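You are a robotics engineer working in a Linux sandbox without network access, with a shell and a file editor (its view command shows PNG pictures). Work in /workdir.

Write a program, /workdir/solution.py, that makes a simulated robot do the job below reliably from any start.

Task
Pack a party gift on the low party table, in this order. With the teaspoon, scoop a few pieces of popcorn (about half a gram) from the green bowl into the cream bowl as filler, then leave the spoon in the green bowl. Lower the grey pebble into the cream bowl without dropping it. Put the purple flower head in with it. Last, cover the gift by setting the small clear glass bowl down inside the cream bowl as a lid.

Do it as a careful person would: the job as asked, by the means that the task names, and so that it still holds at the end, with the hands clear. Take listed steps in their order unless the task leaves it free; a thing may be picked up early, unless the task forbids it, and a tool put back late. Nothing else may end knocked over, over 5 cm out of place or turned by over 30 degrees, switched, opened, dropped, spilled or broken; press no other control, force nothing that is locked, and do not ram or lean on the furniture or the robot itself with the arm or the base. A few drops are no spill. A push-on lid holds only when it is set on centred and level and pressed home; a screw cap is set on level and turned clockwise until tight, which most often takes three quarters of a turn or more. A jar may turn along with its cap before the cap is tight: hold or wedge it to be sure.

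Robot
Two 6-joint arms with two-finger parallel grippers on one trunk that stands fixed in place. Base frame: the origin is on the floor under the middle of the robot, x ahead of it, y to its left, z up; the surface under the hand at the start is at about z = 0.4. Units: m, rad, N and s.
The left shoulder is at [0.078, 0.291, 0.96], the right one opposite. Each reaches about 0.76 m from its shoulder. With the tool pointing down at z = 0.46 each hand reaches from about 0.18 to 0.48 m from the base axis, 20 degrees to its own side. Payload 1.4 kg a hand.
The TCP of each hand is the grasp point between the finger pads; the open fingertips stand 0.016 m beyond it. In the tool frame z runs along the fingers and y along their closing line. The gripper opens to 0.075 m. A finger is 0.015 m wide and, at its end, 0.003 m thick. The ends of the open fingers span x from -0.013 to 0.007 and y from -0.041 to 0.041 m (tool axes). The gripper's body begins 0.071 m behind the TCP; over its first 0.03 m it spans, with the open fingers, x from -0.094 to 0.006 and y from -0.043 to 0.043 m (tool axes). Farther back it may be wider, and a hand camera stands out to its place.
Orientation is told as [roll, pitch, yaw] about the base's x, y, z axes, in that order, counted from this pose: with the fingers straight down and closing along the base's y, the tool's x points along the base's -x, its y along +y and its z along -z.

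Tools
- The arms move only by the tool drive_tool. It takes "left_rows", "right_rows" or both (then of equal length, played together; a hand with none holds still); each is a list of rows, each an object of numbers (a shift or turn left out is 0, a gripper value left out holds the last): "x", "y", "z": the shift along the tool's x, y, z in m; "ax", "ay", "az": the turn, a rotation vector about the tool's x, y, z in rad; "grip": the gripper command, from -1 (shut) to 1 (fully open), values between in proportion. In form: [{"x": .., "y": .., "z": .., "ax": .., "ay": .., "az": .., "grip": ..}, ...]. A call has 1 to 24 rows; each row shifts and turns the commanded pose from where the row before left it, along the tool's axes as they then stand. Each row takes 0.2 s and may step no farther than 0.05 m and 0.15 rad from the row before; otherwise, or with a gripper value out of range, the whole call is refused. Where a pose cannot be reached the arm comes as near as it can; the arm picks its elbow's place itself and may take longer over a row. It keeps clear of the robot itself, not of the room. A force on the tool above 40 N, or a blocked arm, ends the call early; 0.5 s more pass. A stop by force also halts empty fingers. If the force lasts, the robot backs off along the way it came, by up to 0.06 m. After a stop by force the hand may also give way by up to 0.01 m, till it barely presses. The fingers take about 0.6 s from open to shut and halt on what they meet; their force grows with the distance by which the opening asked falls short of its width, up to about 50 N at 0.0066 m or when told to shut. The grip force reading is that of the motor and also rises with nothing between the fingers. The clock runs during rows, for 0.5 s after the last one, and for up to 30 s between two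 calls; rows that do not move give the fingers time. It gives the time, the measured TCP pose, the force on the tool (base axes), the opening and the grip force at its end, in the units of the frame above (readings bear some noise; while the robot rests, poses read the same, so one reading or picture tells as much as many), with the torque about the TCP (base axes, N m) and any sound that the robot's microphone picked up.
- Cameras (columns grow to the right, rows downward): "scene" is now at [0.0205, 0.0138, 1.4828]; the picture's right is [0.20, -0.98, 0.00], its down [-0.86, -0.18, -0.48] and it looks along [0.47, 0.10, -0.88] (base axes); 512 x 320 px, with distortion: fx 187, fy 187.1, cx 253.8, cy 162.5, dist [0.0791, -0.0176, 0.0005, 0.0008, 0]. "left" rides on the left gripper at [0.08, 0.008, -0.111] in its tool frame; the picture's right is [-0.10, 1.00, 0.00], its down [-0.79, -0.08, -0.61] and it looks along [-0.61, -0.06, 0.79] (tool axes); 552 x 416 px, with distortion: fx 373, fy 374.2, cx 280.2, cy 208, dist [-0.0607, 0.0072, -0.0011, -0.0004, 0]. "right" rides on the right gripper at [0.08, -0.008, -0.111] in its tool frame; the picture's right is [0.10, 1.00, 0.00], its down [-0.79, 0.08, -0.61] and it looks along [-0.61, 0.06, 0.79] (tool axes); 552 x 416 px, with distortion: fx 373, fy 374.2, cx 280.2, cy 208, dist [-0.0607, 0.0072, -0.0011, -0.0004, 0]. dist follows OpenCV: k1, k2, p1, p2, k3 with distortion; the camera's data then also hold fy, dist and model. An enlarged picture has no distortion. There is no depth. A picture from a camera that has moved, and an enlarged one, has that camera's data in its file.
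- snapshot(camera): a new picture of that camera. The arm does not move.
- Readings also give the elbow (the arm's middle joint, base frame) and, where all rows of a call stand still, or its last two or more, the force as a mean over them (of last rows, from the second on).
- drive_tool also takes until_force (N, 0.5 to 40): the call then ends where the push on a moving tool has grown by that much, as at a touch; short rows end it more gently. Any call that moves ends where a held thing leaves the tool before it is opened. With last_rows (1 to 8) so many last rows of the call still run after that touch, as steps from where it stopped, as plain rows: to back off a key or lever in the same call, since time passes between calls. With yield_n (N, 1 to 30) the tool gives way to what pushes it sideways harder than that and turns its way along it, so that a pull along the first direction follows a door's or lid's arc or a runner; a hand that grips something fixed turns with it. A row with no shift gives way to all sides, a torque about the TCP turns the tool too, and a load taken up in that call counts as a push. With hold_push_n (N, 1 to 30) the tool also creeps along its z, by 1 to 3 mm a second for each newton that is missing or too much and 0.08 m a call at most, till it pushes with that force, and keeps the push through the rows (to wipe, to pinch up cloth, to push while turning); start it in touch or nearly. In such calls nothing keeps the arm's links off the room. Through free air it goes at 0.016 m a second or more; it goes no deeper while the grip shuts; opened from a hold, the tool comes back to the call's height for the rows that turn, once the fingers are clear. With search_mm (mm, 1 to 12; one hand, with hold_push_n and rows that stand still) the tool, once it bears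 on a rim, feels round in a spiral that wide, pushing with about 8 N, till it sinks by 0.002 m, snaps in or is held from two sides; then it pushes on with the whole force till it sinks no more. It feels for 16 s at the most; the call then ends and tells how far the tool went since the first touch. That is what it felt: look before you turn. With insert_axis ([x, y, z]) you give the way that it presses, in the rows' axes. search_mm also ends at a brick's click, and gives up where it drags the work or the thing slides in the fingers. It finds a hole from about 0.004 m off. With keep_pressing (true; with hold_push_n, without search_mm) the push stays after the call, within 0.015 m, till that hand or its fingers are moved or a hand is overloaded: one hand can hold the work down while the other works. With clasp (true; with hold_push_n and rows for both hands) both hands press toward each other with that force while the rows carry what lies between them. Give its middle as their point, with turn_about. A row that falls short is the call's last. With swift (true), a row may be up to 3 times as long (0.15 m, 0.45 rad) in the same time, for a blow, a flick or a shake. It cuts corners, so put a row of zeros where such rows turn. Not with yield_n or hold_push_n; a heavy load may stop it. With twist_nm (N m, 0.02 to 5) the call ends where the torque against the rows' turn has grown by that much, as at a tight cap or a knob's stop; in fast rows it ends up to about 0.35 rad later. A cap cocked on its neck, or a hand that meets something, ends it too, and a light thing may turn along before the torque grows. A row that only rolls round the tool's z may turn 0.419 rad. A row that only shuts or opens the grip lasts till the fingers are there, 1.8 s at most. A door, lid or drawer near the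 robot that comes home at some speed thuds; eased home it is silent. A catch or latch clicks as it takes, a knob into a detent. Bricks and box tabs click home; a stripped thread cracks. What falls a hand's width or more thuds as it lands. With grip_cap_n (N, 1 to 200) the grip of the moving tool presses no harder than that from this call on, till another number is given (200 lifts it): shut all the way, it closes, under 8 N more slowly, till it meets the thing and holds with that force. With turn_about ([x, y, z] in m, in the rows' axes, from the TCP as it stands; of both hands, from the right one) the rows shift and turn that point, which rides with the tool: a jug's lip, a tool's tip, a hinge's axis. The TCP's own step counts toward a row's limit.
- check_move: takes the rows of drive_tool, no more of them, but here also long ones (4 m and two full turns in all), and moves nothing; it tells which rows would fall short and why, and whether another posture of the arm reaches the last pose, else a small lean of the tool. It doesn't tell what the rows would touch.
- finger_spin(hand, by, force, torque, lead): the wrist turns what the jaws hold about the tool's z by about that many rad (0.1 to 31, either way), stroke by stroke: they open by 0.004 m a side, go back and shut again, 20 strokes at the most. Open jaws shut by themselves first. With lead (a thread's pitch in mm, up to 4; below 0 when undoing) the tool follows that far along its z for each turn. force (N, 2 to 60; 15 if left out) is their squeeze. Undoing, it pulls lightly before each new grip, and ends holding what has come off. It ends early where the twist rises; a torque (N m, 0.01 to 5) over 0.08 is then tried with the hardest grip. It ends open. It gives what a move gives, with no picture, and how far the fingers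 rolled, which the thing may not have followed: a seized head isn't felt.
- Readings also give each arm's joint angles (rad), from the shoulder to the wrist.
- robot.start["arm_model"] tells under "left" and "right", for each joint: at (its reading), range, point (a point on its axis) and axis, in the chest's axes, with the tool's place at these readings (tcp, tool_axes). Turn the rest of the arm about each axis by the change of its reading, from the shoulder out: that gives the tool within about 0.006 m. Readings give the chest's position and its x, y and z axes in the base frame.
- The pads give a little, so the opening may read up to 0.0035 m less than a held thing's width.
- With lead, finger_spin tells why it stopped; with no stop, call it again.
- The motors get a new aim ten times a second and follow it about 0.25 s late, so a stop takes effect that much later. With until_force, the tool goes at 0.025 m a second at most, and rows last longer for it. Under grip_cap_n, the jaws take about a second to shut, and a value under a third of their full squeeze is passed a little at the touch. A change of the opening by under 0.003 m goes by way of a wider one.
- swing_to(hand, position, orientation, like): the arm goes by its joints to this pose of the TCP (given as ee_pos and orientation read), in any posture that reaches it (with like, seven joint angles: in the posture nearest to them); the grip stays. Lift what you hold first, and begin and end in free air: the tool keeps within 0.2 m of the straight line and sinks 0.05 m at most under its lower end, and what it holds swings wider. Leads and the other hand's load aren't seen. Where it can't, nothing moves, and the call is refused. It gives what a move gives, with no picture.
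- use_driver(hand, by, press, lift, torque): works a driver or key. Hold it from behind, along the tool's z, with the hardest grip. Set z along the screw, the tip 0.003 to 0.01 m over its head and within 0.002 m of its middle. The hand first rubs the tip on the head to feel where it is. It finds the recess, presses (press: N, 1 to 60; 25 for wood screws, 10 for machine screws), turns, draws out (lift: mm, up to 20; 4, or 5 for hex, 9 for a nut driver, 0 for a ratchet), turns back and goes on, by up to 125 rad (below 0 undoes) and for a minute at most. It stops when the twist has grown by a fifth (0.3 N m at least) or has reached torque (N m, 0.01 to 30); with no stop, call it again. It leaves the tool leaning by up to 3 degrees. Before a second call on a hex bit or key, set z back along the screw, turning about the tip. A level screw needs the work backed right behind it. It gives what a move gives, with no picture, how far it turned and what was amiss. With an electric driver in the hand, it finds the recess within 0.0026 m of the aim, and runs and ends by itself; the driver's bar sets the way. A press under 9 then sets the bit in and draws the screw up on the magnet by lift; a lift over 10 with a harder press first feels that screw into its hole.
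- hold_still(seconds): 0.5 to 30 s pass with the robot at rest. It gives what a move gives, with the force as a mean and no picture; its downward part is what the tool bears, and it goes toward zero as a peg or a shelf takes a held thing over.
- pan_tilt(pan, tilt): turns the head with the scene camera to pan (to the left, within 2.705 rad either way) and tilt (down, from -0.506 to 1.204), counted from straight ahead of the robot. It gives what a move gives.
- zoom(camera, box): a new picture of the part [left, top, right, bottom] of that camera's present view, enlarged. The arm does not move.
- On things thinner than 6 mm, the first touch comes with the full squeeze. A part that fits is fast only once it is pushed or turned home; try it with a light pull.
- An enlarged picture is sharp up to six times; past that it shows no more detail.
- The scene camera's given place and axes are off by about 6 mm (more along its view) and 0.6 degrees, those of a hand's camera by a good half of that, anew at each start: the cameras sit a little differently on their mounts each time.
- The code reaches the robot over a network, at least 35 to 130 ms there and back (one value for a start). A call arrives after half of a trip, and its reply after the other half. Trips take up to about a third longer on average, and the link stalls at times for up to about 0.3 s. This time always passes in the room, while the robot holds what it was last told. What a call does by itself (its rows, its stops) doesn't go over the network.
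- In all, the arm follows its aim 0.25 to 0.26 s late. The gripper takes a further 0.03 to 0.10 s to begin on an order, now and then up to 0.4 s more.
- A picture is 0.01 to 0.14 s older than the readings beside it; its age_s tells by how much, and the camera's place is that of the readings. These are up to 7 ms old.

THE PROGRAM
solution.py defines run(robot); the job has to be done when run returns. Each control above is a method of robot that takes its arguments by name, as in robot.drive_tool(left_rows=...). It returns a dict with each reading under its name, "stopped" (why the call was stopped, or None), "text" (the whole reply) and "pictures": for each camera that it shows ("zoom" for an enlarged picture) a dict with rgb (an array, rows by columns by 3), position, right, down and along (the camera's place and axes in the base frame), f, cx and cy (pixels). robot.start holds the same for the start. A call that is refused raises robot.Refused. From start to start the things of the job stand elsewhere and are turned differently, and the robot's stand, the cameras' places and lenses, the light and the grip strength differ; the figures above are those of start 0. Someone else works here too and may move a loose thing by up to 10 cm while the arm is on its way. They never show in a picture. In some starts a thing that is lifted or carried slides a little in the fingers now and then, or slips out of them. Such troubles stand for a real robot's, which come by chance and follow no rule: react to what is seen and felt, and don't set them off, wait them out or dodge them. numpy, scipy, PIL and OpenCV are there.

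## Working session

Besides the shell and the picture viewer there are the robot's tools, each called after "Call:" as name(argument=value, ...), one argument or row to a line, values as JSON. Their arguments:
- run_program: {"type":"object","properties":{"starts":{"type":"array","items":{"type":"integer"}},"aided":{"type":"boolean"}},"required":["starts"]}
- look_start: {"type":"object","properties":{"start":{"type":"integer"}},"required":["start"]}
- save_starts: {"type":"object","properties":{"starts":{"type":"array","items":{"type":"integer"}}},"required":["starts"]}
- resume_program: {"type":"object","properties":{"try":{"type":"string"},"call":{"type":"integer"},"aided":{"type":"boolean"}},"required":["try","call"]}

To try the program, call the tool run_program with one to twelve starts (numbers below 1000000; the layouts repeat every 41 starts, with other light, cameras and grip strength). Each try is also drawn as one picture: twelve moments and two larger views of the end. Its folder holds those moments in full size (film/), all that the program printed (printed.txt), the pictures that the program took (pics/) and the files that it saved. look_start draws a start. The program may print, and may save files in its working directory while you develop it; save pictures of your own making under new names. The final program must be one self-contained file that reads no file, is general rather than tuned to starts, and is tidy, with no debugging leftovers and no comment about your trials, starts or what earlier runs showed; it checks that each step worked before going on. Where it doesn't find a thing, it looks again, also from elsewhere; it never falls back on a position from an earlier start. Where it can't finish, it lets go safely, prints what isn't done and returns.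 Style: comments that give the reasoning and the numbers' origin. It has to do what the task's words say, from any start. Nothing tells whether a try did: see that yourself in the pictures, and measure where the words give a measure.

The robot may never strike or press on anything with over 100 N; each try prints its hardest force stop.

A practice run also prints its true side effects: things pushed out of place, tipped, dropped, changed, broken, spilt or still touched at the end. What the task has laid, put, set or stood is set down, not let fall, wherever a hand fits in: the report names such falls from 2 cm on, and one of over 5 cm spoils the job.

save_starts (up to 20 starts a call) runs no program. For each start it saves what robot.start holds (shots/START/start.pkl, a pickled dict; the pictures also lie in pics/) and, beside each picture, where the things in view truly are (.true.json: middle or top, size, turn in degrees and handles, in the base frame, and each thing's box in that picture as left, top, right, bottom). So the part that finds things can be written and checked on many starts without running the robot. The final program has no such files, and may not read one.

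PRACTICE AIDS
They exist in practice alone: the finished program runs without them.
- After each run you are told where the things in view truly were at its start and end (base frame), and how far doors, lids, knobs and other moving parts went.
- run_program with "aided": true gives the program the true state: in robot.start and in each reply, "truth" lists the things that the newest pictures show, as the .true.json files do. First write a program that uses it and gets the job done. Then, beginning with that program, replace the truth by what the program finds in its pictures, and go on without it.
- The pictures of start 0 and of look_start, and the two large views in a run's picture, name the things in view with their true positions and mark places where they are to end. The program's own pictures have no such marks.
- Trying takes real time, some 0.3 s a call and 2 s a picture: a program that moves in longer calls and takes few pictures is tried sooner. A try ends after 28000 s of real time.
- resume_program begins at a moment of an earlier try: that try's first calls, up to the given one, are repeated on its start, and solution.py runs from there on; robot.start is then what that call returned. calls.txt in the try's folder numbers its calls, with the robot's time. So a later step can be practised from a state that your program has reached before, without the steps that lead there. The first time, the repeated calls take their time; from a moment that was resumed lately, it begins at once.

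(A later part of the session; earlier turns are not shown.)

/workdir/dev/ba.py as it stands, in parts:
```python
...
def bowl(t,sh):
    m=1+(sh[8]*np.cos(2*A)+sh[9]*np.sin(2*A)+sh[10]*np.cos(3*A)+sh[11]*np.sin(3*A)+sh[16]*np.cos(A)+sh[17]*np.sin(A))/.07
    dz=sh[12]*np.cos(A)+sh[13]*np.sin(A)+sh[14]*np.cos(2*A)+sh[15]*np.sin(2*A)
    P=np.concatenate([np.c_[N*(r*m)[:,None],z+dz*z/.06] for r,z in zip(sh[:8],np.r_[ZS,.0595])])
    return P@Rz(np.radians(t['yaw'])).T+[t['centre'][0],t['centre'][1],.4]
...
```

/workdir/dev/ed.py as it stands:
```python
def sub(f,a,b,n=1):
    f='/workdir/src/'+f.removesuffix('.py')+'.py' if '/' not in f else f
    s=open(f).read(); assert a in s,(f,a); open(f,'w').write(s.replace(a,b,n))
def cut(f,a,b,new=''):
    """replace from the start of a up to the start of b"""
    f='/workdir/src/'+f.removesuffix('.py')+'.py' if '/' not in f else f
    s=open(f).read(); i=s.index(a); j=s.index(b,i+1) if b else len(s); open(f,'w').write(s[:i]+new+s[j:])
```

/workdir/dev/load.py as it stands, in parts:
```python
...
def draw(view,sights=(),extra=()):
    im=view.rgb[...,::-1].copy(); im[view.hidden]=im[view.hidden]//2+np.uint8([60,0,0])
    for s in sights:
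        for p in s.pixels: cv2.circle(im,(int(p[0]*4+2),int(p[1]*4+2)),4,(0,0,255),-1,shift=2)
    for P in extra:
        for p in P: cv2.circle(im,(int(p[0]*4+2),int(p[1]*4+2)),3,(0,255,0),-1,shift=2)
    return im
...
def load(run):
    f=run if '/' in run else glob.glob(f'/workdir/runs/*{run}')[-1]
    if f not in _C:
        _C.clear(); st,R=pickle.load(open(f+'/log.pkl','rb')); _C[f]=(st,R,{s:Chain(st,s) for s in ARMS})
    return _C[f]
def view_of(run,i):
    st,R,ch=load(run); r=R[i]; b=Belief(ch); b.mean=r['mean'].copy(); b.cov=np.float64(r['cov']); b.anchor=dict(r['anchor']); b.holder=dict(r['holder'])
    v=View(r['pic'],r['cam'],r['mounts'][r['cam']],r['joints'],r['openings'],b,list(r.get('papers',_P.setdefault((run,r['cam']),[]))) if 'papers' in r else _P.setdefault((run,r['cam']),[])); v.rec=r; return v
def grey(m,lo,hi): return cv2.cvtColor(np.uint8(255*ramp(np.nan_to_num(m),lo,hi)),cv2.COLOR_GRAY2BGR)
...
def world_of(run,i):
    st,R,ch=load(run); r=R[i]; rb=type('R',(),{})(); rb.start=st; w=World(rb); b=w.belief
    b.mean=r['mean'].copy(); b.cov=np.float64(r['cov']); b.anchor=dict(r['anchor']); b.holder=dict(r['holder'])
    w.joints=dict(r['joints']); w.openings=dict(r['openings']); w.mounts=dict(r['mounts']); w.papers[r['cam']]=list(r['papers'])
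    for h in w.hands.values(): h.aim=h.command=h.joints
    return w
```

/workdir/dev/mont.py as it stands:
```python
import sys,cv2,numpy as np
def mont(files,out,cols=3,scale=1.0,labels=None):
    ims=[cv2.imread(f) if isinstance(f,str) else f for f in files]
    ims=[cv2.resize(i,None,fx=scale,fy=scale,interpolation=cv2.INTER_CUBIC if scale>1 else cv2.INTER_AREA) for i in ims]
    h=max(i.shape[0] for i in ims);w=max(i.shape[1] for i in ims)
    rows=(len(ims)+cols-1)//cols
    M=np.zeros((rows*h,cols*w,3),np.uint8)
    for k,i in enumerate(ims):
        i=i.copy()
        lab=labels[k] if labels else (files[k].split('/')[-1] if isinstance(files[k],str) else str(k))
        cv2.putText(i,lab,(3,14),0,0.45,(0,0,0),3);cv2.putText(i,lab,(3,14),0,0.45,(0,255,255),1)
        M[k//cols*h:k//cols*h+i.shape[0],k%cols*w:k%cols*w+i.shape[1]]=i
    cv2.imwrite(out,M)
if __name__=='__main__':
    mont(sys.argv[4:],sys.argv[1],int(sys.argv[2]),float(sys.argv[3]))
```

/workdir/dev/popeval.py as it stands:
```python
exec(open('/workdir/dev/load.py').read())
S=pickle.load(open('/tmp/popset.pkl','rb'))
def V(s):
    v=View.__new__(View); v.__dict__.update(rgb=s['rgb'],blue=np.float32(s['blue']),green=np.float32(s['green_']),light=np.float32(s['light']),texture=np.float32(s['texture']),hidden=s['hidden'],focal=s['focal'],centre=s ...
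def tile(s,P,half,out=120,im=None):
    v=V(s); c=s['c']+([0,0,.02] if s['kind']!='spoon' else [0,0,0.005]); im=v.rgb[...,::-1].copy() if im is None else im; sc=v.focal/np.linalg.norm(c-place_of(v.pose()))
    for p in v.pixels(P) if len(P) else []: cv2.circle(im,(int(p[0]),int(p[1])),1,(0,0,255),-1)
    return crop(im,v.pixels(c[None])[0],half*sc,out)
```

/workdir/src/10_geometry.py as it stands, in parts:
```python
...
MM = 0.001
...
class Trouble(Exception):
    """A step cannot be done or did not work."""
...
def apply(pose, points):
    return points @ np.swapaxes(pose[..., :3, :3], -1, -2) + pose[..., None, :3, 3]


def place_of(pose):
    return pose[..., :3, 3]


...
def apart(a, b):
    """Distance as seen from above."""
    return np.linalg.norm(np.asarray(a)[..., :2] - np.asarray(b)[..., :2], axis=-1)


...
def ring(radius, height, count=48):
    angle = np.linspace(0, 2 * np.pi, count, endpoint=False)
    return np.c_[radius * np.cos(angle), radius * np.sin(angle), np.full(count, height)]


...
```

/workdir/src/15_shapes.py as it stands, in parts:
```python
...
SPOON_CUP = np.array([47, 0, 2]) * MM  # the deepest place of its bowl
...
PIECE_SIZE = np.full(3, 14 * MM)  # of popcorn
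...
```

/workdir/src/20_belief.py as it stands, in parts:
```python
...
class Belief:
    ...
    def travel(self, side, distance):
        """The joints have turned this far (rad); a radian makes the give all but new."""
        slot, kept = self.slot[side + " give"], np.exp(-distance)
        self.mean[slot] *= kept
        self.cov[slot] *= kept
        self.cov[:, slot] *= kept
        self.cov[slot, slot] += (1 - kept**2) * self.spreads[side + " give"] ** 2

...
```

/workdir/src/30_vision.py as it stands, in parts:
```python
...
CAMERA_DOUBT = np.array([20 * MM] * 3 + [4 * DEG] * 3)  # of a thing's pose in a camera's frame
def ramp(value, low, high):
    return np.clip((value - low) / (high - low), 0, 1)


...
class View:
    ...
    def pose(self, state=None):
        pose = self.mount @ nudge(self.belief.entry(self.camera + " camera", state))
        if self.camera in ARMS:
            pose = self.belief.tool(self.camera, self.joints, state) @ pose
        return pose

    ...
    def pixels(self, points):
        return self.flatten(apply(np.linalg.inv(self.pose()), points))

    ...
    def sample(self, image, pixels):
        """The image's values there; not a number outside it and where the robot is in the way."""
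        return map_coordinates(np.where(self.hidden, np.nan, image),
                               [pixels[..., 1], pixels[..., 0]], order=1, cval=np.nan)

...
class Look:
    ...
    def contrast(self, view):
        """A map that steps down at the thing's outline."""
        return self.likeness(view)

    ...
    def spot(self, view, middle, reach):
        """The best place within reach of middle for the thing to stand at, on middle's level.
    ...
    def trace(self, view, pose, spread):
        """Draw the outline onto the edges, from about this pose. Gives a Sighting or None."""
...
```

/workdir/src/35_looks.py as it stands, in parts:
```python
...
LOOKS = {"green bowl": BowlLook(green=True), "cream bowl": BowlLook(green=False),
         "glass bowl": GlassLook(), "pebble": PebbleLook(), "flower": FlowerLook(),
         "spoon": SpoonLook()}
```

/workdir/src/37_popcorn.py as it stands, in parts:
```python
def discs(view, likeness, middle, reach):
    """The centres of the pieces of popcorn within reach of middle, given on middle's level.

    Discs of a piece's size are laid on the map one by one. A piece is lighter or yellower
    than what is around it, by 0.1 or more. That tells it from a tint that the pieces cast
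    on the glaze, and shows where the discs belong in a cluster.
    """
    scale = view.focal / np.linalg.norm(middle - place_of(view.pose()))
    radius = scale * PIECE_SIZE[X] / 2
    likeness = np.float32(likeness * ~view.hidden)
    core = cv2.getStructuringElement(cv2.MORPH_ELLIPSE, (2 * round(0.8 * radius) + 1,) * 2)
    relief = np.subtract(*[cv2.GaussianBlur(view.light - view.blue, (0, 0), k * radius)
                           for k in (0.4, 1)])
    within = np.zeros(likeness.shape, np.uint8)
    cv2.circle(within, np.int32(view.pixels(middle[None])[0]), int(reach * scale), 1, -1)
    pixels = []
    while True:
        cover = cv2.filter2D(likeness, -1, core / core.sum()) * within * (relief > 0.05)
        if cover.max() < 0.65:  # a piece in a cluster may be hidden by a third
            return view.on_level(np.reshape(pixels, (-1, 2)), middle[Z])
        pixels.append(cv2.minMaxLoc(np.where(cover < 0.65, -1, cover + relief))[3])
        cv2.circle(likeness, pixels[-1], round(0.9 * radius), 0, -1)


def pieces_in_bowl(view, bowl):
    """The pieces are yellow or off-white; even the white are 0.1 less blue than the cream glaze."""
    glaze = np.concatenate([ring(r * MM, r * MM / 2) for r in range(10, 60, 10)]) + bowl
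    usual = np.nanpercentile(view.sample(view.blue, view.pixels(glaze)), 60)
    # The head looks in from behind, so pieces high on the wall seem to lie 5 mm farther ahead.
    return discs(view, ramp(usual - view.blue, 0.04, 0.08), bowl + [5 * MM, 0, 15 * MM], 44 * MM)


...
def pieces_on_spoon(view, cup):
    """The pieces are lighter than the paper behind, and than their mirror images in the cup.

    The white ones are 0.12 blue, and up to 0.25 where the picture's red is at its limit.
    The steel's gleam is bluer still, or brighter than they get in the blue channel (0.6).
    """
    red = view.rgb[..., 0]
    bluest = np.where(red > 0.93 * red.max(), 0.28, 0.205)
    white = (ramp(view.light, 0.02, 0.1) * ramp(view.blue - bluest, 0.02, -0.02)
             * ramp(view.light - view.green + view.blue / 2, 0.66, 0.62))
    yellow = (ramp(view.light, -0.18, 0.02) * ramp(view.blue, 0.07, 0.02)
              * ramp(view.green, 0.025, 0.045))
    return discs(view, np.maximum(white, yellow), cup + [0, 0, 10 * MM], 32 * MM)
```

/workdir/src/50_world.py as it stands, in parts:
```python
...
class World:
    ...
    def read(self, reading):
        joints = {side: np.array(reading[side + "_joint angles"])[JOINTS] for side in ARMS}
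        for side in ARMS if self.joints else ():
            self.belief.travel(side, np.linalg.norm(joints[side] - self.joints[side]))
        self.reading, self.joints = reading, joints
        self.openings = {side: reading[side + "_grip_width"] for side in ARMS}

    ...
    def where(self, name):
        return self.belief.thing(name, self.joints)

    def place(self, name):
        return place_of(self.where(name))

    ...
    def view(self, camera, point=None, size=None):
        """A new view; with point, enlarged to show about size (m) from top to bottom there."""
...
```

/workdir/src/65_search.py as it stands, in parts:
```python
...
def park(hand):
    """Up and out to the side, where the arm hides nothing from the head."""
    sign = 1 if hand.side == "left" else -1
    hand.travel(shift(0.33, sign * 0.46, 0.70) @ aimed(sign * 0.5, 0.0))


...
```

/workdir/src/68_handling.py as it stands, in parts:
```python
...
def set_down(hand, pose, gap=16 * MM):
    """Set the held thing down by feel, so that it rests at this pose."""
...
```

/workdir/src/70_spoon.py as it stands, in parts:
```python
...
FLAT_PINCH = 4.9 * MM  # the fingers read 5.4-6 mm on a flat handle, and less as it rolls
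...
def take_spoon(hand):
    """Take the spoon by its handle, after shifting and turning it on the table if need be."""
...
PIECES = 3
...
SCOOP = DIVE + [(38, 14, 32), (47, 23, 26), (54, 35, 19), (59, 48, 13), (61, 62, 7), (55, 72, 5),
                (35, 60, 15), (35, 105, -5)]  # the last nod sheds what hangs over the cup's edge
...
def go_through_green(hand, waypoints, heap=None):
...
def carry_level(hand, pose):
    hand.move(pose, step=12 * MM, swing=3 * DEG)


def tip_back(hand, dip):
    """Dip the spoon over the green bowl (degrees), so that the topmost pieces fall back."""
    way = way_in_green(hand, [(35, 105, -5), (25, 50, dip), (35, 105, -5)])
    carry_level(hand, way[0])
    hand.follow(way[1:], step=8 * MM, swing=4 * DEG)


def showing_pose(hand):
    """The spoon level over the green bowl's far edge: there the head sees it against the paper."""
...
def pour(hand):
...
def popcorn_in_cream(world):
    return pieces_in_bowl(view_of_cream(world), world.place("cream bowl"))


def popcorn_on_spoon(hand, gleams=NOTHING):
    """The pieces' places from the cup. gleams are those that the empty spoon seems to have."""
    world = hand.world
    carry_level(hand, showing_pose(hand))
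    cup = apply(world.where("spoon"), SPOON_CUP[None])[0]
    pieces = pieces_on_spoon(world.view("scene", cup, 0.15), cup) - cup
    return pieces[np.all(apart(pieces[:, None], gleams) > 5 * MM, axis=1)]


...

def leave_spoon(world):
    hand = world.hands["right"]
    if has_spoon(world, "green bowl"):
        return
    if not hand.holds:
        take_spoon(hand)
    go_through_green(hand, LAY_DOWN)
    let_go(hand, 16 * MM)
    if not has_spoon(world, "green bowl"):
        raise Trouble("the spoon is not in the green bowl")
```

View /tmp/m.png

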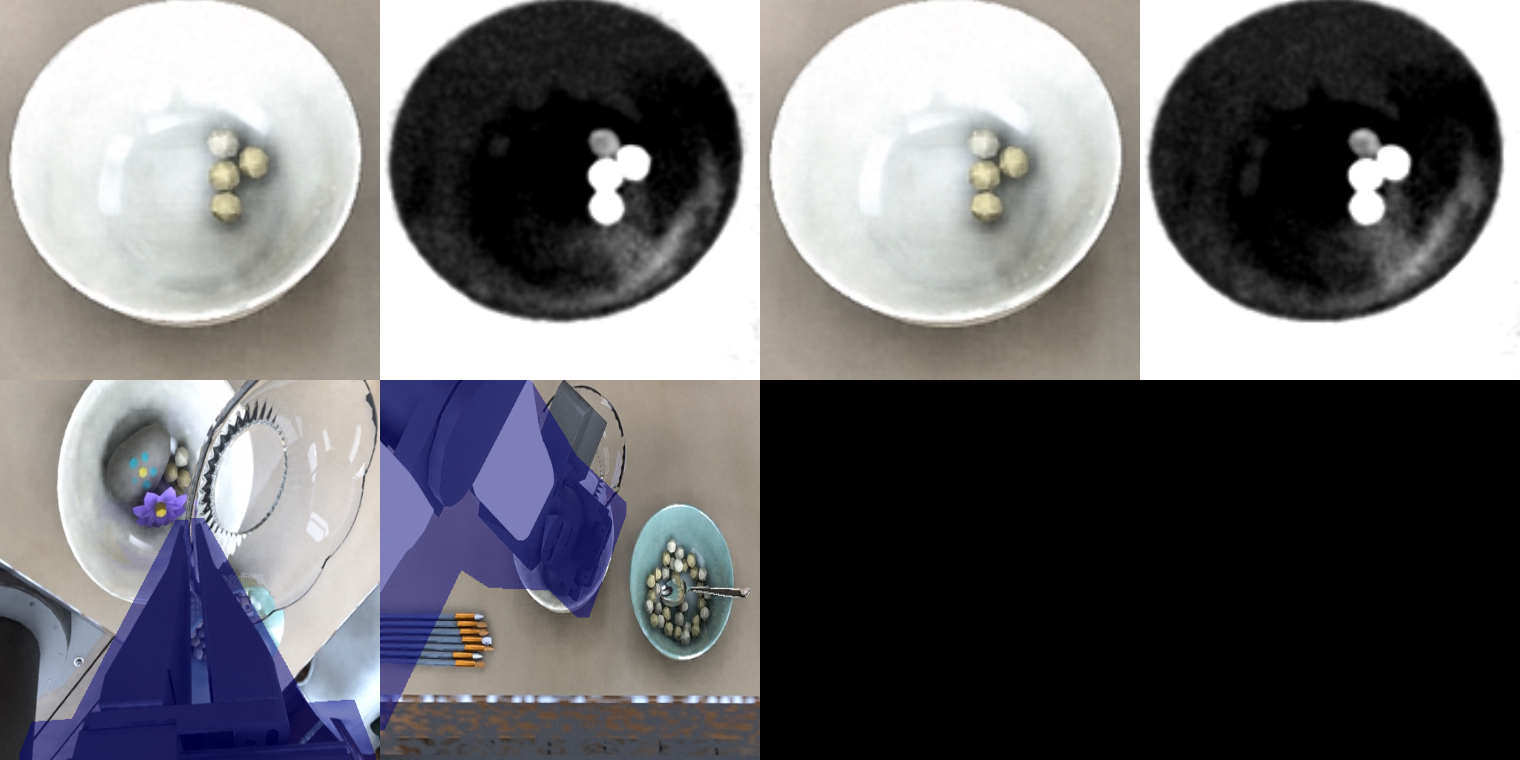

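```bash
cd /workdir && time python3 dev/popset.py && cat > /tmp/t4.py <<'E'
exec(open('/workdir/dev/popeval.py').read())
D=[]
for s in S:
    if s['kind']!='spoon': continue
    v=V(s); P=pieces_on_spoon(v,s['c'])
    if len(P):
        px=v.pixels(P); sh=v.sample(cv2.GaussianBlur(v.light-v.blue,(0,0),2),px)
        D+=[(a,s,p,len(P)) for a,p in zip(sh,P)]
D.sort(key=lambda d:d[0]); print(len(D),np.percentile([d[0] for d in D],[0,1,2,5,10,25,50]))
mont([tile(s,p[None],.03,150) for a,s,p,n in D[:40]],'/tmp/m.png',10,1,['%.2f %s'%(a,s['name']) for a,s,p,n in D[:40]])
E
python3 /tmp/t4.py; sed -n '/^class Look/,$p' src/30_vision.py
```

```text
Counter({'cream': 330, 'spoon': 215, 'creamP': 74})
396 [-0.05  0.12  0.17  0.21  0.26  0.32  0.39]
class Look:
    """What a thing looks like, and how to find it in a view.

    Finding has two stages: a template of its outline is laid over the view as
    seen on a level plane, and from the best place the outline is drawn onto the
    picture's edges.
    """

    cell = 2 * MM  # of the level map
    band = 10 * MM  # width of the surround that has to look different
    border = 1.0  # how far in from the outline the thing has its look
    yaws = np.zeros(1)
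    least_score = 0.3
    least_share = 0.75  # of the outline in view that has to lie on edges
    known_share = 1.0  # and the share that does where the thing is known to be
    least_step = 0.3
    roughness = 0.3 * MM  # how far the true outline may lie from the model's
    convex = True

    def __init__(self, points, height):
        self.points, self.height = points, height

    def likeness(self, view):
        """How much each pixel looks like the thing, from 0 to 1."""
        raise NotImplementedError

    def contrast(self, view):
        """A map that steps down at the thing's outline."""
        return self.likeness(view)

    def contour(self, flat):
        """Indices of the model's points that go round its outline, given their 2D places."""
        return cv2.convexHull(np.float32(flat), returnPoints=False)[:, 0] if self.convex \
            else np.arange(len(flat))

    def template(self, yaw, sight):
        """Weights for the level map: positive on the thing, negative around it."""
        points = apply(turn(Z, yaw), self.points)
        flat = points[:, :2] - sight[:2] / sight[Z] * (points[:, Z:] - self.height)
        half = int((abs(flat).max() + self.band) / self.cell) + 2
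        inside = np.zeros((2 * half + 1,) * 2, np.uint8)
        corners = np.int32(16 * (flat[self.contour(flat), ::-1] / self.cell + half))
        cv2.fillPoly(inside, [corners], 1, shift=4)
        away = cv2.distanceTransform(1 - inside, cv2.DIST_L2, 3) * self.cell
        inside = inside * (cv2.distanceTransform(inside, cv2.DIST_L2, 3) * self.cell < self.border)
        around = (away > self.cell) & (away <= self.cell + self.band)
        return np.float32(inside / inside.sum() - around / around.sum())

    def scores(self, view, pixels, sight):
        """For each of the yaws, how well the thing fits at each place of the level map."""
        seen = np.float32(np.nan_to_num(view.sample(self.likeness(view), pixels) - 0.5))
        for yaw in self.yaws:
            yield cv2.filter2D(seen, -1, self.template(yaw, sight))

    def spot(self, view, middle, reach):
        """The best place within reach of middle for the thing to stand at, on middle's level.

        Gives its pose and a score, which is 1 for a perfect match in full view.
        """
        steps = np.arange(-reach - 0.08, reach + 0.08, self.cell)
        xs, ys = np.meshgrid(middle[X] + steps, middle[Y] + steps, indexing="ij")
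        points = np.dstack([xs, ys, np.full(xs.shape, middle[Z] + self.height)])
        sight = middle - place_of(view.pose())
        within, best = apart(points, middle) <= reach, (-1, None)
        for yaw, scores in zip(self.yaws, self.scores(view, view.pixels(points), sight)):
            scores = np.where(within, scores, -1)
            k = np.unravel_index(scores.argmax(), scores.shape)
            if scores[k] > best[0]:
                best = scores[k], shift(xs[k], ys[k], middle[Z]) @ turn(Z, yaw)
        return best[1], float(best[0])

    def outline(self, view, pose, count=140):
        """Points evenly round the outline of the thing at pose (camera frame), with normals."""
        flat = view.flatten(apply(pose, self.points))
        order = self.contour(flat)
        order = np.r_[order, order[0]]
        sides = np.diff(flat[order], axis=0)
        way = np.r_[0, np.cumsum(np.linalg.norm(sides, axis=1) + 1e-9)]
        at = (np.arange(count) + 0.5) * way[-1] / count
        points = np.transpose([np.interp(at, way, column) for column in self.points[order].T])
        sides = sides[np.searchsorted(way, at) - 1]
        outward = np.sign(cv2.contourArea(np.float32(flat[order]), True))
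        return points, outward * sides[:, ::-1] * [1, -1] / np.linalg.norm(sides, axis=1)[:, None]

    def clean(self, view, rays):
        """Whether the picture is as it should be around an edge at each step of these rays."""
        return True

    def edges(self, view, contrast, pixels, normals, reach):
        """The strongest step within reach (pixels) along each normal: its offset, or nan."""
        steps = np.arange(-reach, reach + 0.1, 0.5)

        def rays(offset):
            return pixels[:, None] + (steps + offset)[:, None] * normals[:, None]

        drop = sum(view.sample(contrast, rays(-d)) - view.sample(contrast, rays(d))
                   for d in (0.7, 1.7)) / 2
        shown = np.isfinite(drop[:, len(steps) // 2])
        drop = np.nan_to_num(drop) * self.clean(view, rays) * (1 - 0.3 * (steps / reach) ** 2)
        top = drop.max(1, keepdims=True)
        peak = np.maximum(drop - 0.6 * top, 0) * (abs(steps - steps[drop.argmax(1), None]) < 2.2)
        offsets = peak @ steps / (peak.sum(1) + 1e-9)
        return np.where(shown & (top[:, 0] > self.least_step), offsets, np.nan), shown

    def trace(self, view, pose, spread):
        """Draw the outline onto the edges, from about this pose. Gives a Sighting or None."""
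        start = np.linalg.inv(view.pose()) @ pose
        scale = view.focal / max(start[Z, 3], 0.05)  # pixels per metre
        contrast, six = self.contrast(view), np.zeros(6)
        for reach in np.maximum(self.band * scale * np.array([1, 0.7, 0.5, 0.3, 0.2]), 2.5):
            points, normals = self.outline(view, start @ nudge(six))
            pixels = view.flatten(apply(start @ nudge(six), points))
            offsets, shown = self.edges(view, contrast, pixels, normals, reach)
            hit = np.isfinite(offsets)
            if hit.sum() < 15:
                return None
            sighting = Sighting(view, points[hit], normals[hit],
                                pixels[hit] + offsets[hit, None] * normals[hit])
            noise = max(np.hypot(0.5, self.roughness * scale), reach / 6)
            six = sighting.fit(start, six, spread, noise, alike=5)
        good = abs(sighting.errors(start @ nudge(six))) < 2.5 * noise
        sighting = Sighting(view, sighting.points[good], sighting.normals[good],
                            sighting.pixels[good])
        sighting.pose = pose @ nudge(six)
        sighting.noise = noise * np.sqrt(max(good.sum() / 15, 1))  # worth 15 separate points
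        sighting.shown, sighting.share = shown.mean(), good.sum() / shown.sum()
        return sighting

    def find(self, view, middle, reach, last=None):
        """A Sighting of the thing within reach of middle, or None.

        last is its pose so far. There it is traced even if too little shows for the template.
        """
        pose, score = self.spot(view, middle, reach)
        starts = [pose] * (score > self.least_score) + [last] * (last is not None)
        sightings = [self.trace(view, start, CAMERA_DOUBT) for start in starts]
        sightings = [sighting for sighting in sightings if sighting and sighting.shown > 0.3]
        if not sightings:
            return None
        best = max(sightings, key=lambda sighting: sighting.share)
        best.score = score
        known = last is not None and apart(place_of(best.pose), place_of(last)) < 10 * MM
        return best if best.share > self.least_share or known and best.share > self.known_share \
            else None


class Sighting:
    """Points of a thing's model, and the edges in a view that they belong on."""

    def __init__(self, view, points, normals, pixels):
        self.view, self.points, self.normals, self.pixels = view, points, normals, pixels
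        self.pose = None  # of the thing, as this view alone has it
        self.noise = 1.0  # of each point, in pixels
        self.shown = 1.0  # share of the outline that is in view
        self.share = 1.0  # share of that which lies on edges
        self.score = 0.0  # of the template

    def errors(self, pose):
        """Distances (pixels) from the edges, with the thing at pose in the camera's frame."""
        return np.sum((self.view.flatten(apply(pose, self.points)) - self.pixels) * self.normals, 1)

    def fit(self, start, six, spread, noise, alike=1):
        """Improve the offset six from the pose start, giving little weight to stray points.

        alike is the number of neighbouring points that err together.
        """
        for _ in range(3):
            errors, slope = jacobian(lambda s: self.errors(start @ nudge(s)), six, range(6))
            weighed = slope.T / (noise**2 + errors**2) / alike
            six = six - np.linalg.solve(weighed @ slope + np.diag(spread**-2.0),
                                        weighed @ errors + six / spread**2)
        return six
real	1m8.750s
user	1m2.773s
sys	0m4.024s
```

View /tmp/m.png

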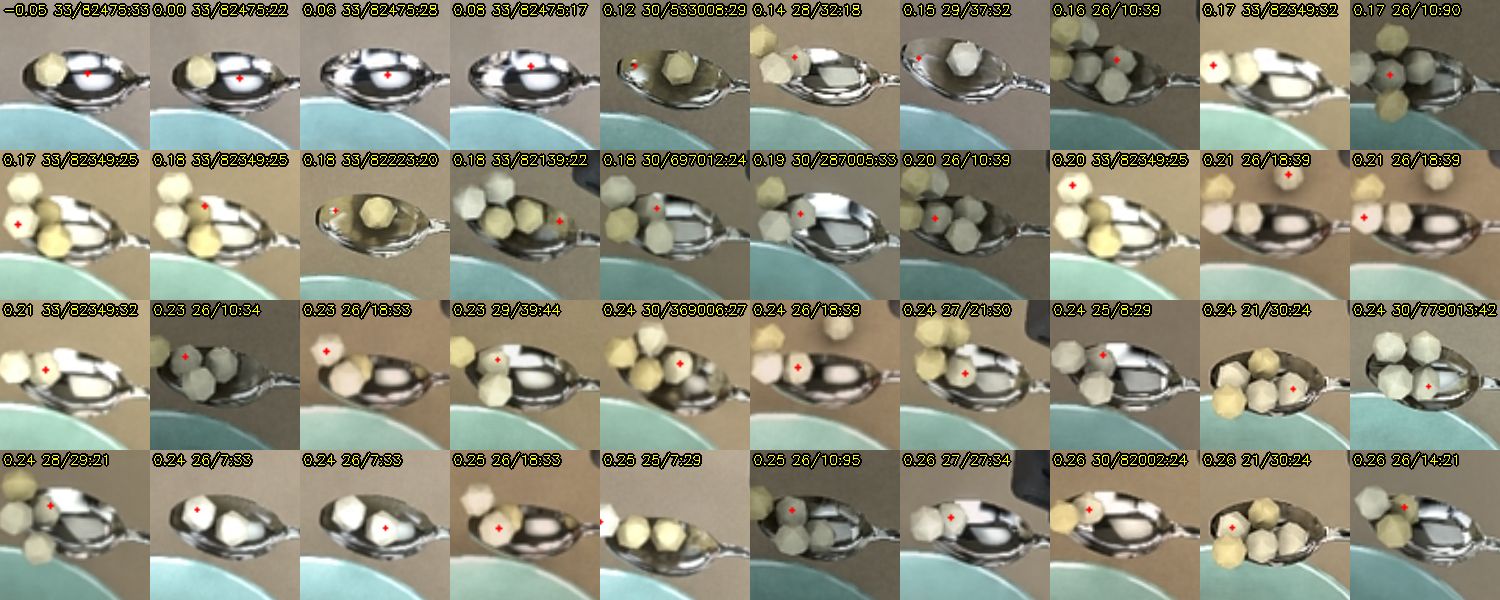

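```bash
cd /workdir && cp src/37_popcorn.py /tmp/old37.py && python3 - <<'E'
exec(open('/workdir/dev/ed.py').read())
sub('37_popcorn','''    The steel's gleam is bluer still, or brighter than they get in the blue channel (0.6).
''','''    The steel's gleam is bluer still, or brighter than they get in the blue channel (0.6).
    What passes of it has under 0.1 more light than blue, and a piece has 0.15 or more.
''')
sub('37_popcorn','''    return discs(view, np.maximum(white, yellow), cup + [0, 0, 10 * MM], 32 * MM)''','''    pieces = discs(view, np.maximum(white, yellow), cup + [0, 0, 10 * MM], 32 * MM)
    warmth = cv2.GaussianBlur(view.light - view.blue, (0, 0), 2)
    return pieces[view.sample(warmth, view.pixels(pieces)) > 0.13]''')
sub('37_popcorn','''    usual = np.nanpercentile(view.sample(view.blue, view.pixels(glaze)), 60)
''','''    blue, light = (view.sample(shade, view.pixels(glaze)) for shade in (view.blue, view.light))
    usual = np.nanpercentile(blue[light <= np.nanpercentile(light, 60)], 70)  # glare fades the blue
''')
cut('70_spoon','def popcorn_on_spoon(hand, gleams','def leave_spoon','''def popcorn_on_spoon(hand):
    world = hand.world
    carry_level(hand, showing_pose(hand))
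    cup = apply(world.where("spoon"), SPOON_CUP[None])[0]
    return pieces_on_spoon(world.view("scene", cup, 0.15), cup)


def spoonful(hand, most):
    """Scoop, and tip back what is too much. Tells whether one to most pieces are on the spoon."""
    world = hand.world
    go_through_green(hand, SCOOP, world.view("scene", world.place("green bowl"), 0.2))
    count = len(popcorn_on_spoon(hand))
    for dip in (32, 41, 49):
        if count > most:
            tip_back(hand, dip)
            count = len(popcorn_on_spoon(hand))
    return 0 < count <= most


def scoop_popcorn(world):
    """Bring spoonfuls until the head counts enough pieces in the cream bowl."""
    hand = world.hands["right"]
    park(world.hands["left"])
    if not hand.holds:
        take_spoon(hand)
    hand.travel(showing_pose(hand))
    for scoops in range(12):
        count = len(popcorn_in_cream(world))
        if count > PIECES:
            print(f"The cream bowl has {count} pieces of popcorn instead of {PIECES}.")
        if count >= PIECES:
            return
        if hand.opening < FLAT_PINCH:
            break
        # If so many scoops have not done it, a gleam on the spoon may count as one piece too many.
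        if spoonful(hand, PIECES - count + (scoops >= 8)):
            pour(hand)
            carry_level(hand, showing_pose(hand))
    set_down(hand, hand.source)  # to be taken afresh
    raise Trouble("the spoon does not bring enough popcorn")


''')
E
cat > /tmp/t5.py <<'E'
exec(open('/workdir/dev/popeval.py').read())
new=pieces_in_bowl; news=pieces_on_spoon; exec(open('/tmp/old37.py').read()); old=pieces_in_bowl
ims=[];lab=[]
for s in S:
    v=V(s)
    if s['kind']=='spoon': news(v,s['c']); continue
    a,b=old(v,s['c']),new(v,s['c'])
    if len(a)!=len(b): ims.append(tile(s,b,.055,190)); lab.append('%s %d>%d'%(s['name'],len(a),len(b)))
print(len(ims)); mont(ims[:24],'/tmp/m.png',8,1,lab)
E
python3 /tmp/t5.py; cat > /tmp/t6.py <<'E'
exec(open('/workdir/dev/load.py').read())
run='033_start82475'
for i in (69,71,73):
    w=world_of(run,i); v=view_of(run,i); L=LOOKS['cream bowl']; s=L.trace(v,w.where('cream bowl'),CAMERA_DOUBT)
    print(s and (s.shown,s.share,apart(place_of(s.pose),w.place('cream bowl'))), L.spot(v,w.place('cream bowl'),.13)[1])
    px=v.pixels(ring(.06,.058,16)+w.place('cream bowl')); print(v.sample(v.blue,px), v.sample(v.light,px))
E
python3 /tmp/t6.py | head -3
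```

```text
21
None 0.14374060928821564
[0.1  0.03  nan  nan 0.06 0.05 0.05 0.03 0.04 0.02  nan  nan  nan 0.1  0.04 0.03] [-0.34  0.18   nan   nan  0.05  0.07  0.01 -0.04 -0.08 -0.13   nan   nan   nan  0.11  0.18  0.18]
None 0.14643660187721252
```

View /tmp/m.png

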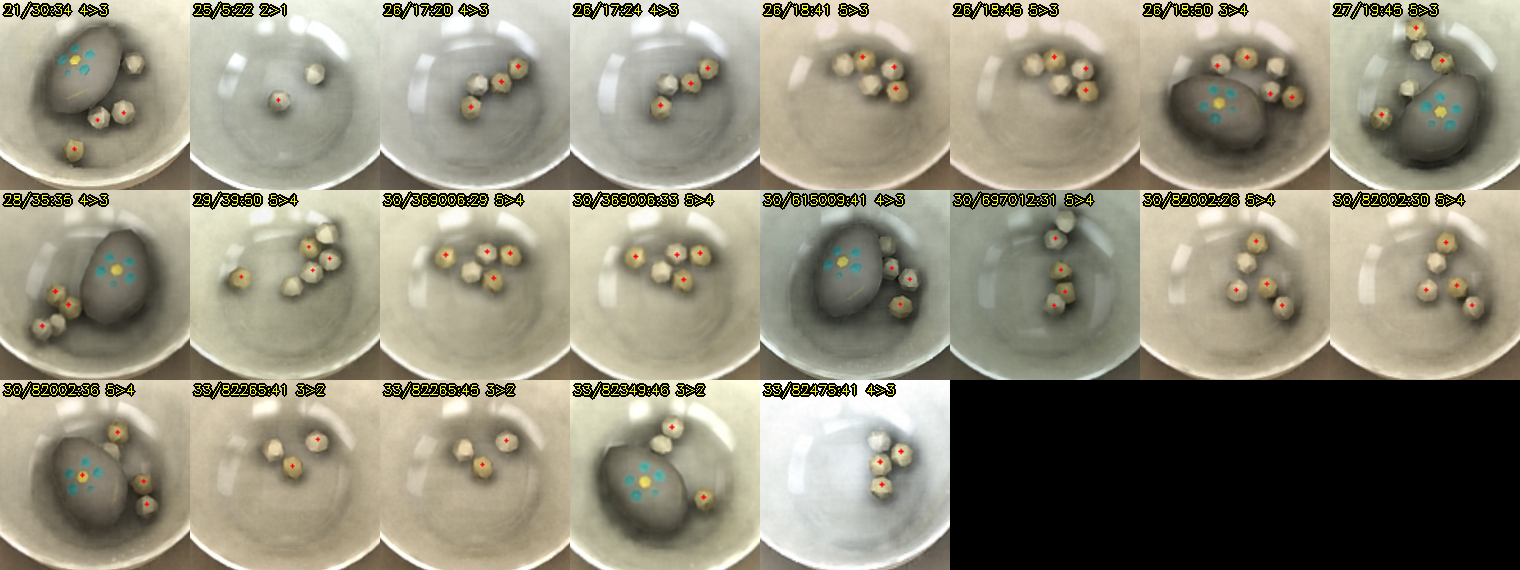

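```bash
cd /workdir && python3 - <<'E'
exec(open('/workdir/dev/ed.py').read())
sub('37_popcorn','''    blue, light = (view.sample(shade, view.pixels(glaze)) for shade in (view.blue, view.light))
    usual = np.nanpercentile(blue[light <= np.nanpercentile(light, 60)], 70)  # glare fades the blue
''','''    usual = np.nanpercentile(view.sample(view.blue, view.pixels(glaze)), 60)
''')
E
cat > /tmp/t5.py <<'E'
exec(open('/workdir/dev/popeval.py').read())
def count(v,bowl,pc,off):
    glaze = np.concatenate([ring(r * MM, r * MM / 2) for r in range(10, 60, 10)]) + bowl
    usual = np.nanpercentile(v.sample(v.blue, v.pixels(glaze)), pc)+off
    return discs(v, ramp(usual - v.blue, 0.04, 0.08), bowl + [5 * MM, 0, 15 * MM], 44 * MM)
C=[s for s in S if s['kind']=='cream']; base=[len(count(V(s),s['c'],60,0)) for s in C]
for pc,off in ((60,-.01),(60,.01),(60,.02),(70,0),(80,0),(85,0),(90,0),(80,.01)):
    n=[len(count(V(s),s['c'],pc,off)) for s in C]; d=np.subtract(n,base); print(pc,off,(d>0).sum(),(d<0).sum())
ims=[];lab=[]
for s,a in zip(C,base):
    b=count(V(s),s['c'],85,0)
    if len(b)!=a: ims.append(tile(s,b,.055,190)); lab.append('%s %d>%d'%(s['name'],a,len(b)))
mont(ims[:24],'/tmp/m.png',8,1,lab)
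E
python3 /tmp/t5.py
```

```text
60 -0.01 0 25
60 0.01 4 1
60 0.02 16 1
70 0 4 0
80 0 13 1
85 0 14 1
90 0 19 1
80 0.01 19 1
```

View /tmp/m.png

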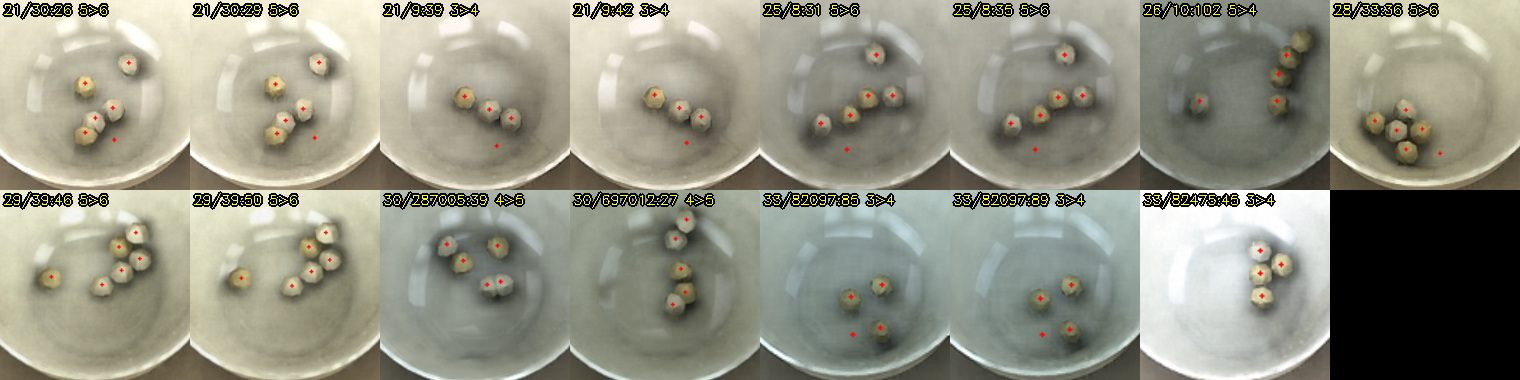

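```bash
cd /workdir && grep -n -A6 'self.texture' src/30_vision.py | head -20; cat > /tmp/t5.py <<'E'
exec(open('/workdir/dev/popeval.py').read())
def count(v,bowl,pc,off):
    glaze = np.concatenate([ring(r * MM, r * MM / 2) for r in range(10, 60, 10)]) + bowl
    usual = np.nanpercentile(v.sample(v.blue, v.pixels(glaze)), pc)+off
    return discs(v, ramp(usual - v.blue, 0.04, 0.08), bowl + [5 * MM, 0, 15 * MM], 44 * MM)
D=[]
for s in S:
    if s['kind']!='cream': continue
    v=V(s); P=count(v,s['c'],80,0.015)
    if not len(P): continue
    r=v.focal/np.linalg.norm(s['c']-place_of(v.pose()))*PIECE_SIZE[0]/2
    rel=np.subtract(*[cv2.GaussianBlur(v.light - v.blue, (0, 0), k * r) for k in (0.4, 1)])
    tx=cv2.GaussianBlur(v.texture,(0,0),0.7*r)
    D+=[(a,b,s,p) for a,b,p in zip(v.sample(rel,v.pixels(P)),v.sample(tx,v.pixels(P)),P)]
print(len(D))
D.sort(key=lambda d:d[0]); E=D[:60]
mont([tile(s,p[None],.05,128) for a,b,s,p in E],'/tmp/m.png',12,1,['%.3f %.3f'%(a,b) for a,b,s,p in E])
print(np.percentile([d[1] for d in D],[0,1,2,3,4,5,6,8,10,50])*100)
E
python3 /tmp/t5.py
```

```text
49:        self.texture = np.sqrt(cv2.GaussianBlur(ripple**2, (0, 0), 1))
50-
51-    def pose(self, state=None):
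52-        pose = self.mount @ nudge(self.belief.entry(self.camera + " camera", state))
53-        if self.camera in ARMS:
54-            pose = self.belief.tool(self.camera, self.joints, state) @ pose
55-        return pose
874
[0.83 1.08 1.32 2.55 2.7  2.78 2.85 3.03 3.11 4.55]
```

View /tmp/m.png

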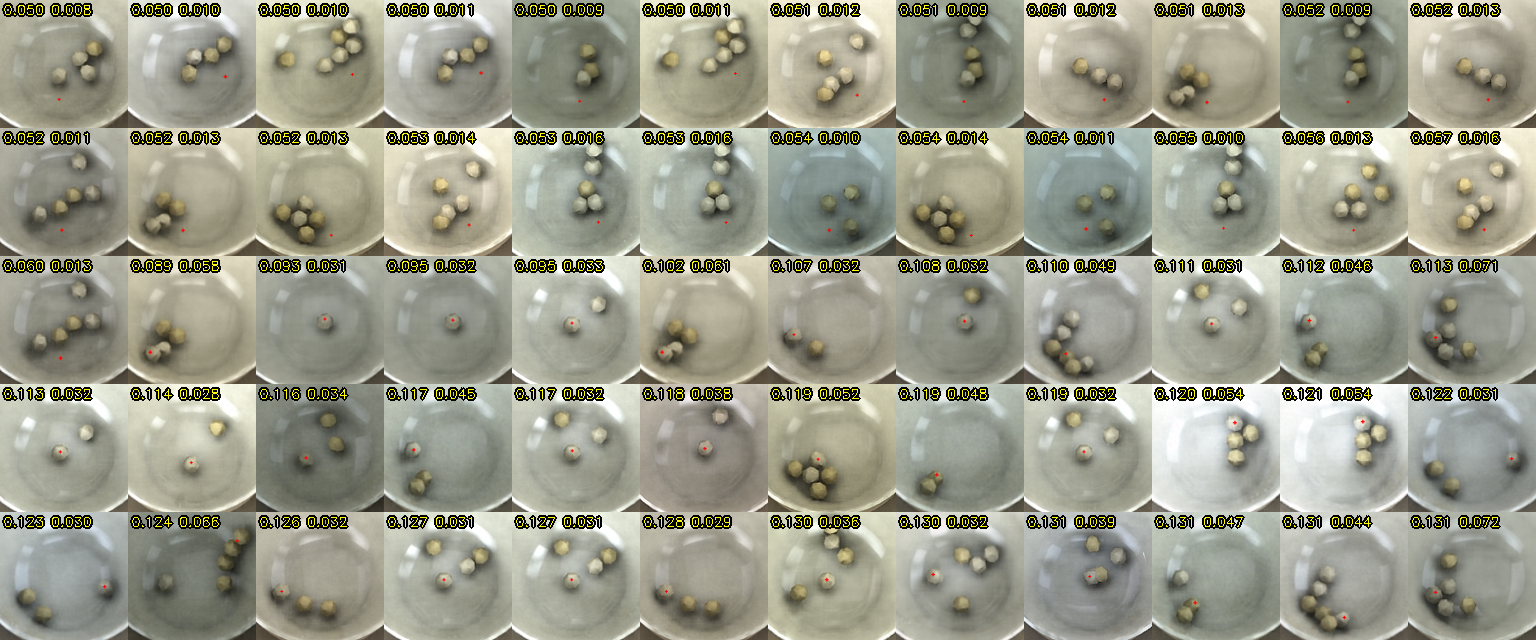

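```bash
cd /workdir && cp src/37_popcorn.py /tmp/old37.py && python3 - <<'E'
exec(open('/workdir/dev/ed.py').read())
sub('37_popcorn','(relief > 0.05)','(relief > 0.073)')
sub('37_popcorn','''    than what is around it, by 0.1 or more. That tells it from a tint that the pieces cast
    on the glaze, and shows where the discs belong in a cluster.''','''    than what is around it, by 0.09 or more. That tells it from a tint that the pieces cast
    on the glaze (0.06 at most), and shows where the discs belong in a cluster.''')
sub('37_popcorn','view.pixels(glaze)), 60)','view.pixels(glaze)), 80)')
sub('37_popcorn','ramp(usual - view.blue, 0.04, 0.08)','ramp(usual - view.blue, 0.03, 0.07)')
E
cat > /tmp/t5.py <<'E'
exec(open('/workdir/dev/popeval.py').read())
def count(v,bowl,pc,off):
    glaze = np.concatenate([ring(r * MM, r * MM / 2) for r in range(10, 60, 10)]) + bowl
    usual = np.nanpercentile(v.sample(v.blue, v.pixels(glaze)), pc)+off
    return discs(v, ramp(usual - v.blue, 0.03, 0.07), bowl + [5 * MM, 0, 15 * MM], 44 * MM)
C=[s for s in S if s['kind']=='cream']; base=[len(count(V(s),s['c'],80,0)) for s in C]
for pc,off in ((80,-.02),(80,-.01),(80,.01),(80,.02),(80,.03)):
    n=[len(count(V(s),s['c'],pc,off)) for s in C]; d=np.subtract(n,base); print(pc,off,(d>0).sum(),(d<0).sum())
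f=lambda s:(pieces_on_spoon if s['kind']=='spoon' else pieces_in_bowl)(V(s),s['c'])
N=[f(s) for s in S]; exec(open('/tmp/old37.py').read()); O=[f(s) for s in S]
K=[(s,a,b) for s,a,b in zip(S,O,N) if len(a)!=len(b) and s['kind']!='creamP']
print(len(K)); mont([tile(s,b,.035 if s['kind']=='spoon' else .055,190) for s,a,b in K[:24]],'/tmp/m.png',8,1,['%s %d>%d'%(s['name'],len(a),len(b)) for s,a,b in K[:24]])
E
python3 /tmp/t5.py
```

```text
80 -0.02 1 4
80 -0.01 0 0
80 0.01 1 0
80 0.02 1 0
80 0.03 10 0
6
```

View /tmp/m.png

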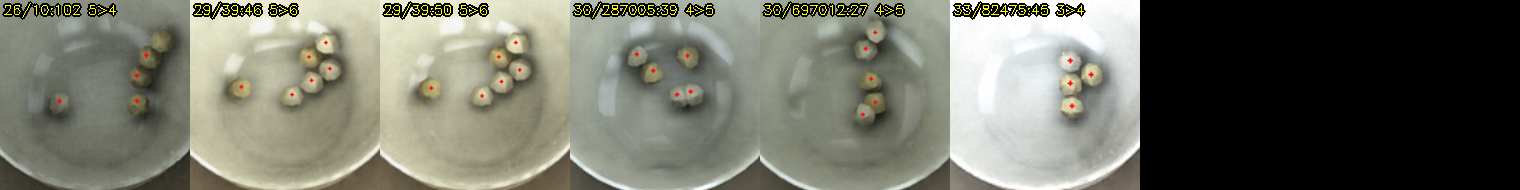

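```bash
cd /workdir && sed -n 1,50p src/30_vision.py; cat > /tmp/t6.py <<'E'
exec(open('/workdir/dev/load.py').read())
run='033_start82475'; ims=[]
st,R,ch=load(run); idx=[i for i,r in enumerate(R) if r['tag'].startswith('over_cream') and r['cam']=='left']; print(idx)
for i in (69,idx[-1]):
    w=world_of(run,i); v=view_of(run,i); L=LOOKS['cream bowl']; s=L.trace(v,w.where('cream bowl'),CAMERA_DOUBT)
    print(s and (s.shown,s.share), v.rgb.max((0,1)), np.percentile(v.rgb[~v.hidden],[50,90,99],axis=0).ravel())
    ims+=[draw(v,[s] if s else []),grey(v.blue,-.05,.25),grey(L.contrast(v),-.1,.3)]
mont(ims,'/tmp/m.png',3,0.8,['']*6)
E
python3 /tmp/t6.py
```

```text
# --------------------------------------------------------------------------- pictures

CAMERA_DOUBT = np.array([20 * MM] * 3 + [4 * DEG] * 3)  # of a thing's pose in a camera's frame


def ramp(value, low, high):
    return np.clip((value - low) / (high - low), 0, 1)


def camera_pose(picture):
    """The stated pose of a picture's camera: x to the right, y down, z along the view."""
    pose = shift(*picture["position"])
    axes = np.transpose([picture["right"], picture["down"], picture["along"]])
    pose[:3, :3] = Rotation.from_matrix(axes).as_matrix()
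    return pose


class View:
    """A picture without distortion, with its colours counted from the table paper's.

    Logarithms of colour ratios do not change in a shadow, and taking off the
    paper's own values removes the light's and the camera's cast. That leaves the
    maps blue (blue over red), green (green over both), light (brightness) and
    texture (how much the brightness varies from pixel to pixel).
    """

    def __init__(self, picture, camera, mount, joints, openings, belief, papers):
        self.camera, self.mount, self.belief = camera, mount, belief
        self.joints, self.openings = dict(joints), dict(openings)
        self.focal, self.centre = picture["f"], np.array([picture["cx"], picture["cy"]])
        self.rgb = picture["rgb"]
        if "dist" in picture:
            ideal = np.array([[self.focal, 0, self.centre[0]], [0, self.focal, self.centre[1]],
                              [0, 0, 1]])
            lens = ideal.copy()
            lens[1, 1] = picture["fy"]
            self.rgb = cv2.undistort(self.rgb, lens, np.array(picture["dist"]), None, ideal)
        self.hidden = self.robot_mask()
        smooth = cv2.GaussianBlur(np.float32(self.rgb), (0, 0), 0.7)
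        red, green, blue = cv2.split(np.log(smooth + 4))  # 4 keeps the grain in black small
        colour = np.dstack([blue - red, green - (red + blue) / 2, green])
        papers.append(self.paper(colour))
        usual = np.median(papers, axis=0)  # stands in where a close view shows no paper
        paper = papers[-1] if abs(papers[-1] - usual)[0] < 0.12 else usual
        self.blue, self.green, self.light = cv2.split(colour - np.float32(paper))
        ripple = self.light - cv2.GaussianBlur(self.light, (0, 0), 1.5)
        self.texture = np.sqrt(cv2.GaussianBlur(ripple**2, (0, 0), 1))

[48, 65, 69, 71, 73, 78]
None [255 255 255] [182. 180. 184. 228. 229. 234. 255. 255. 255.]
(np.float64(0.6071428571428571), np.float64(0.8588235294117647)) [255 255 255] [180. 174. 166. 229. 228. 226. 255. 255. 255.]
```

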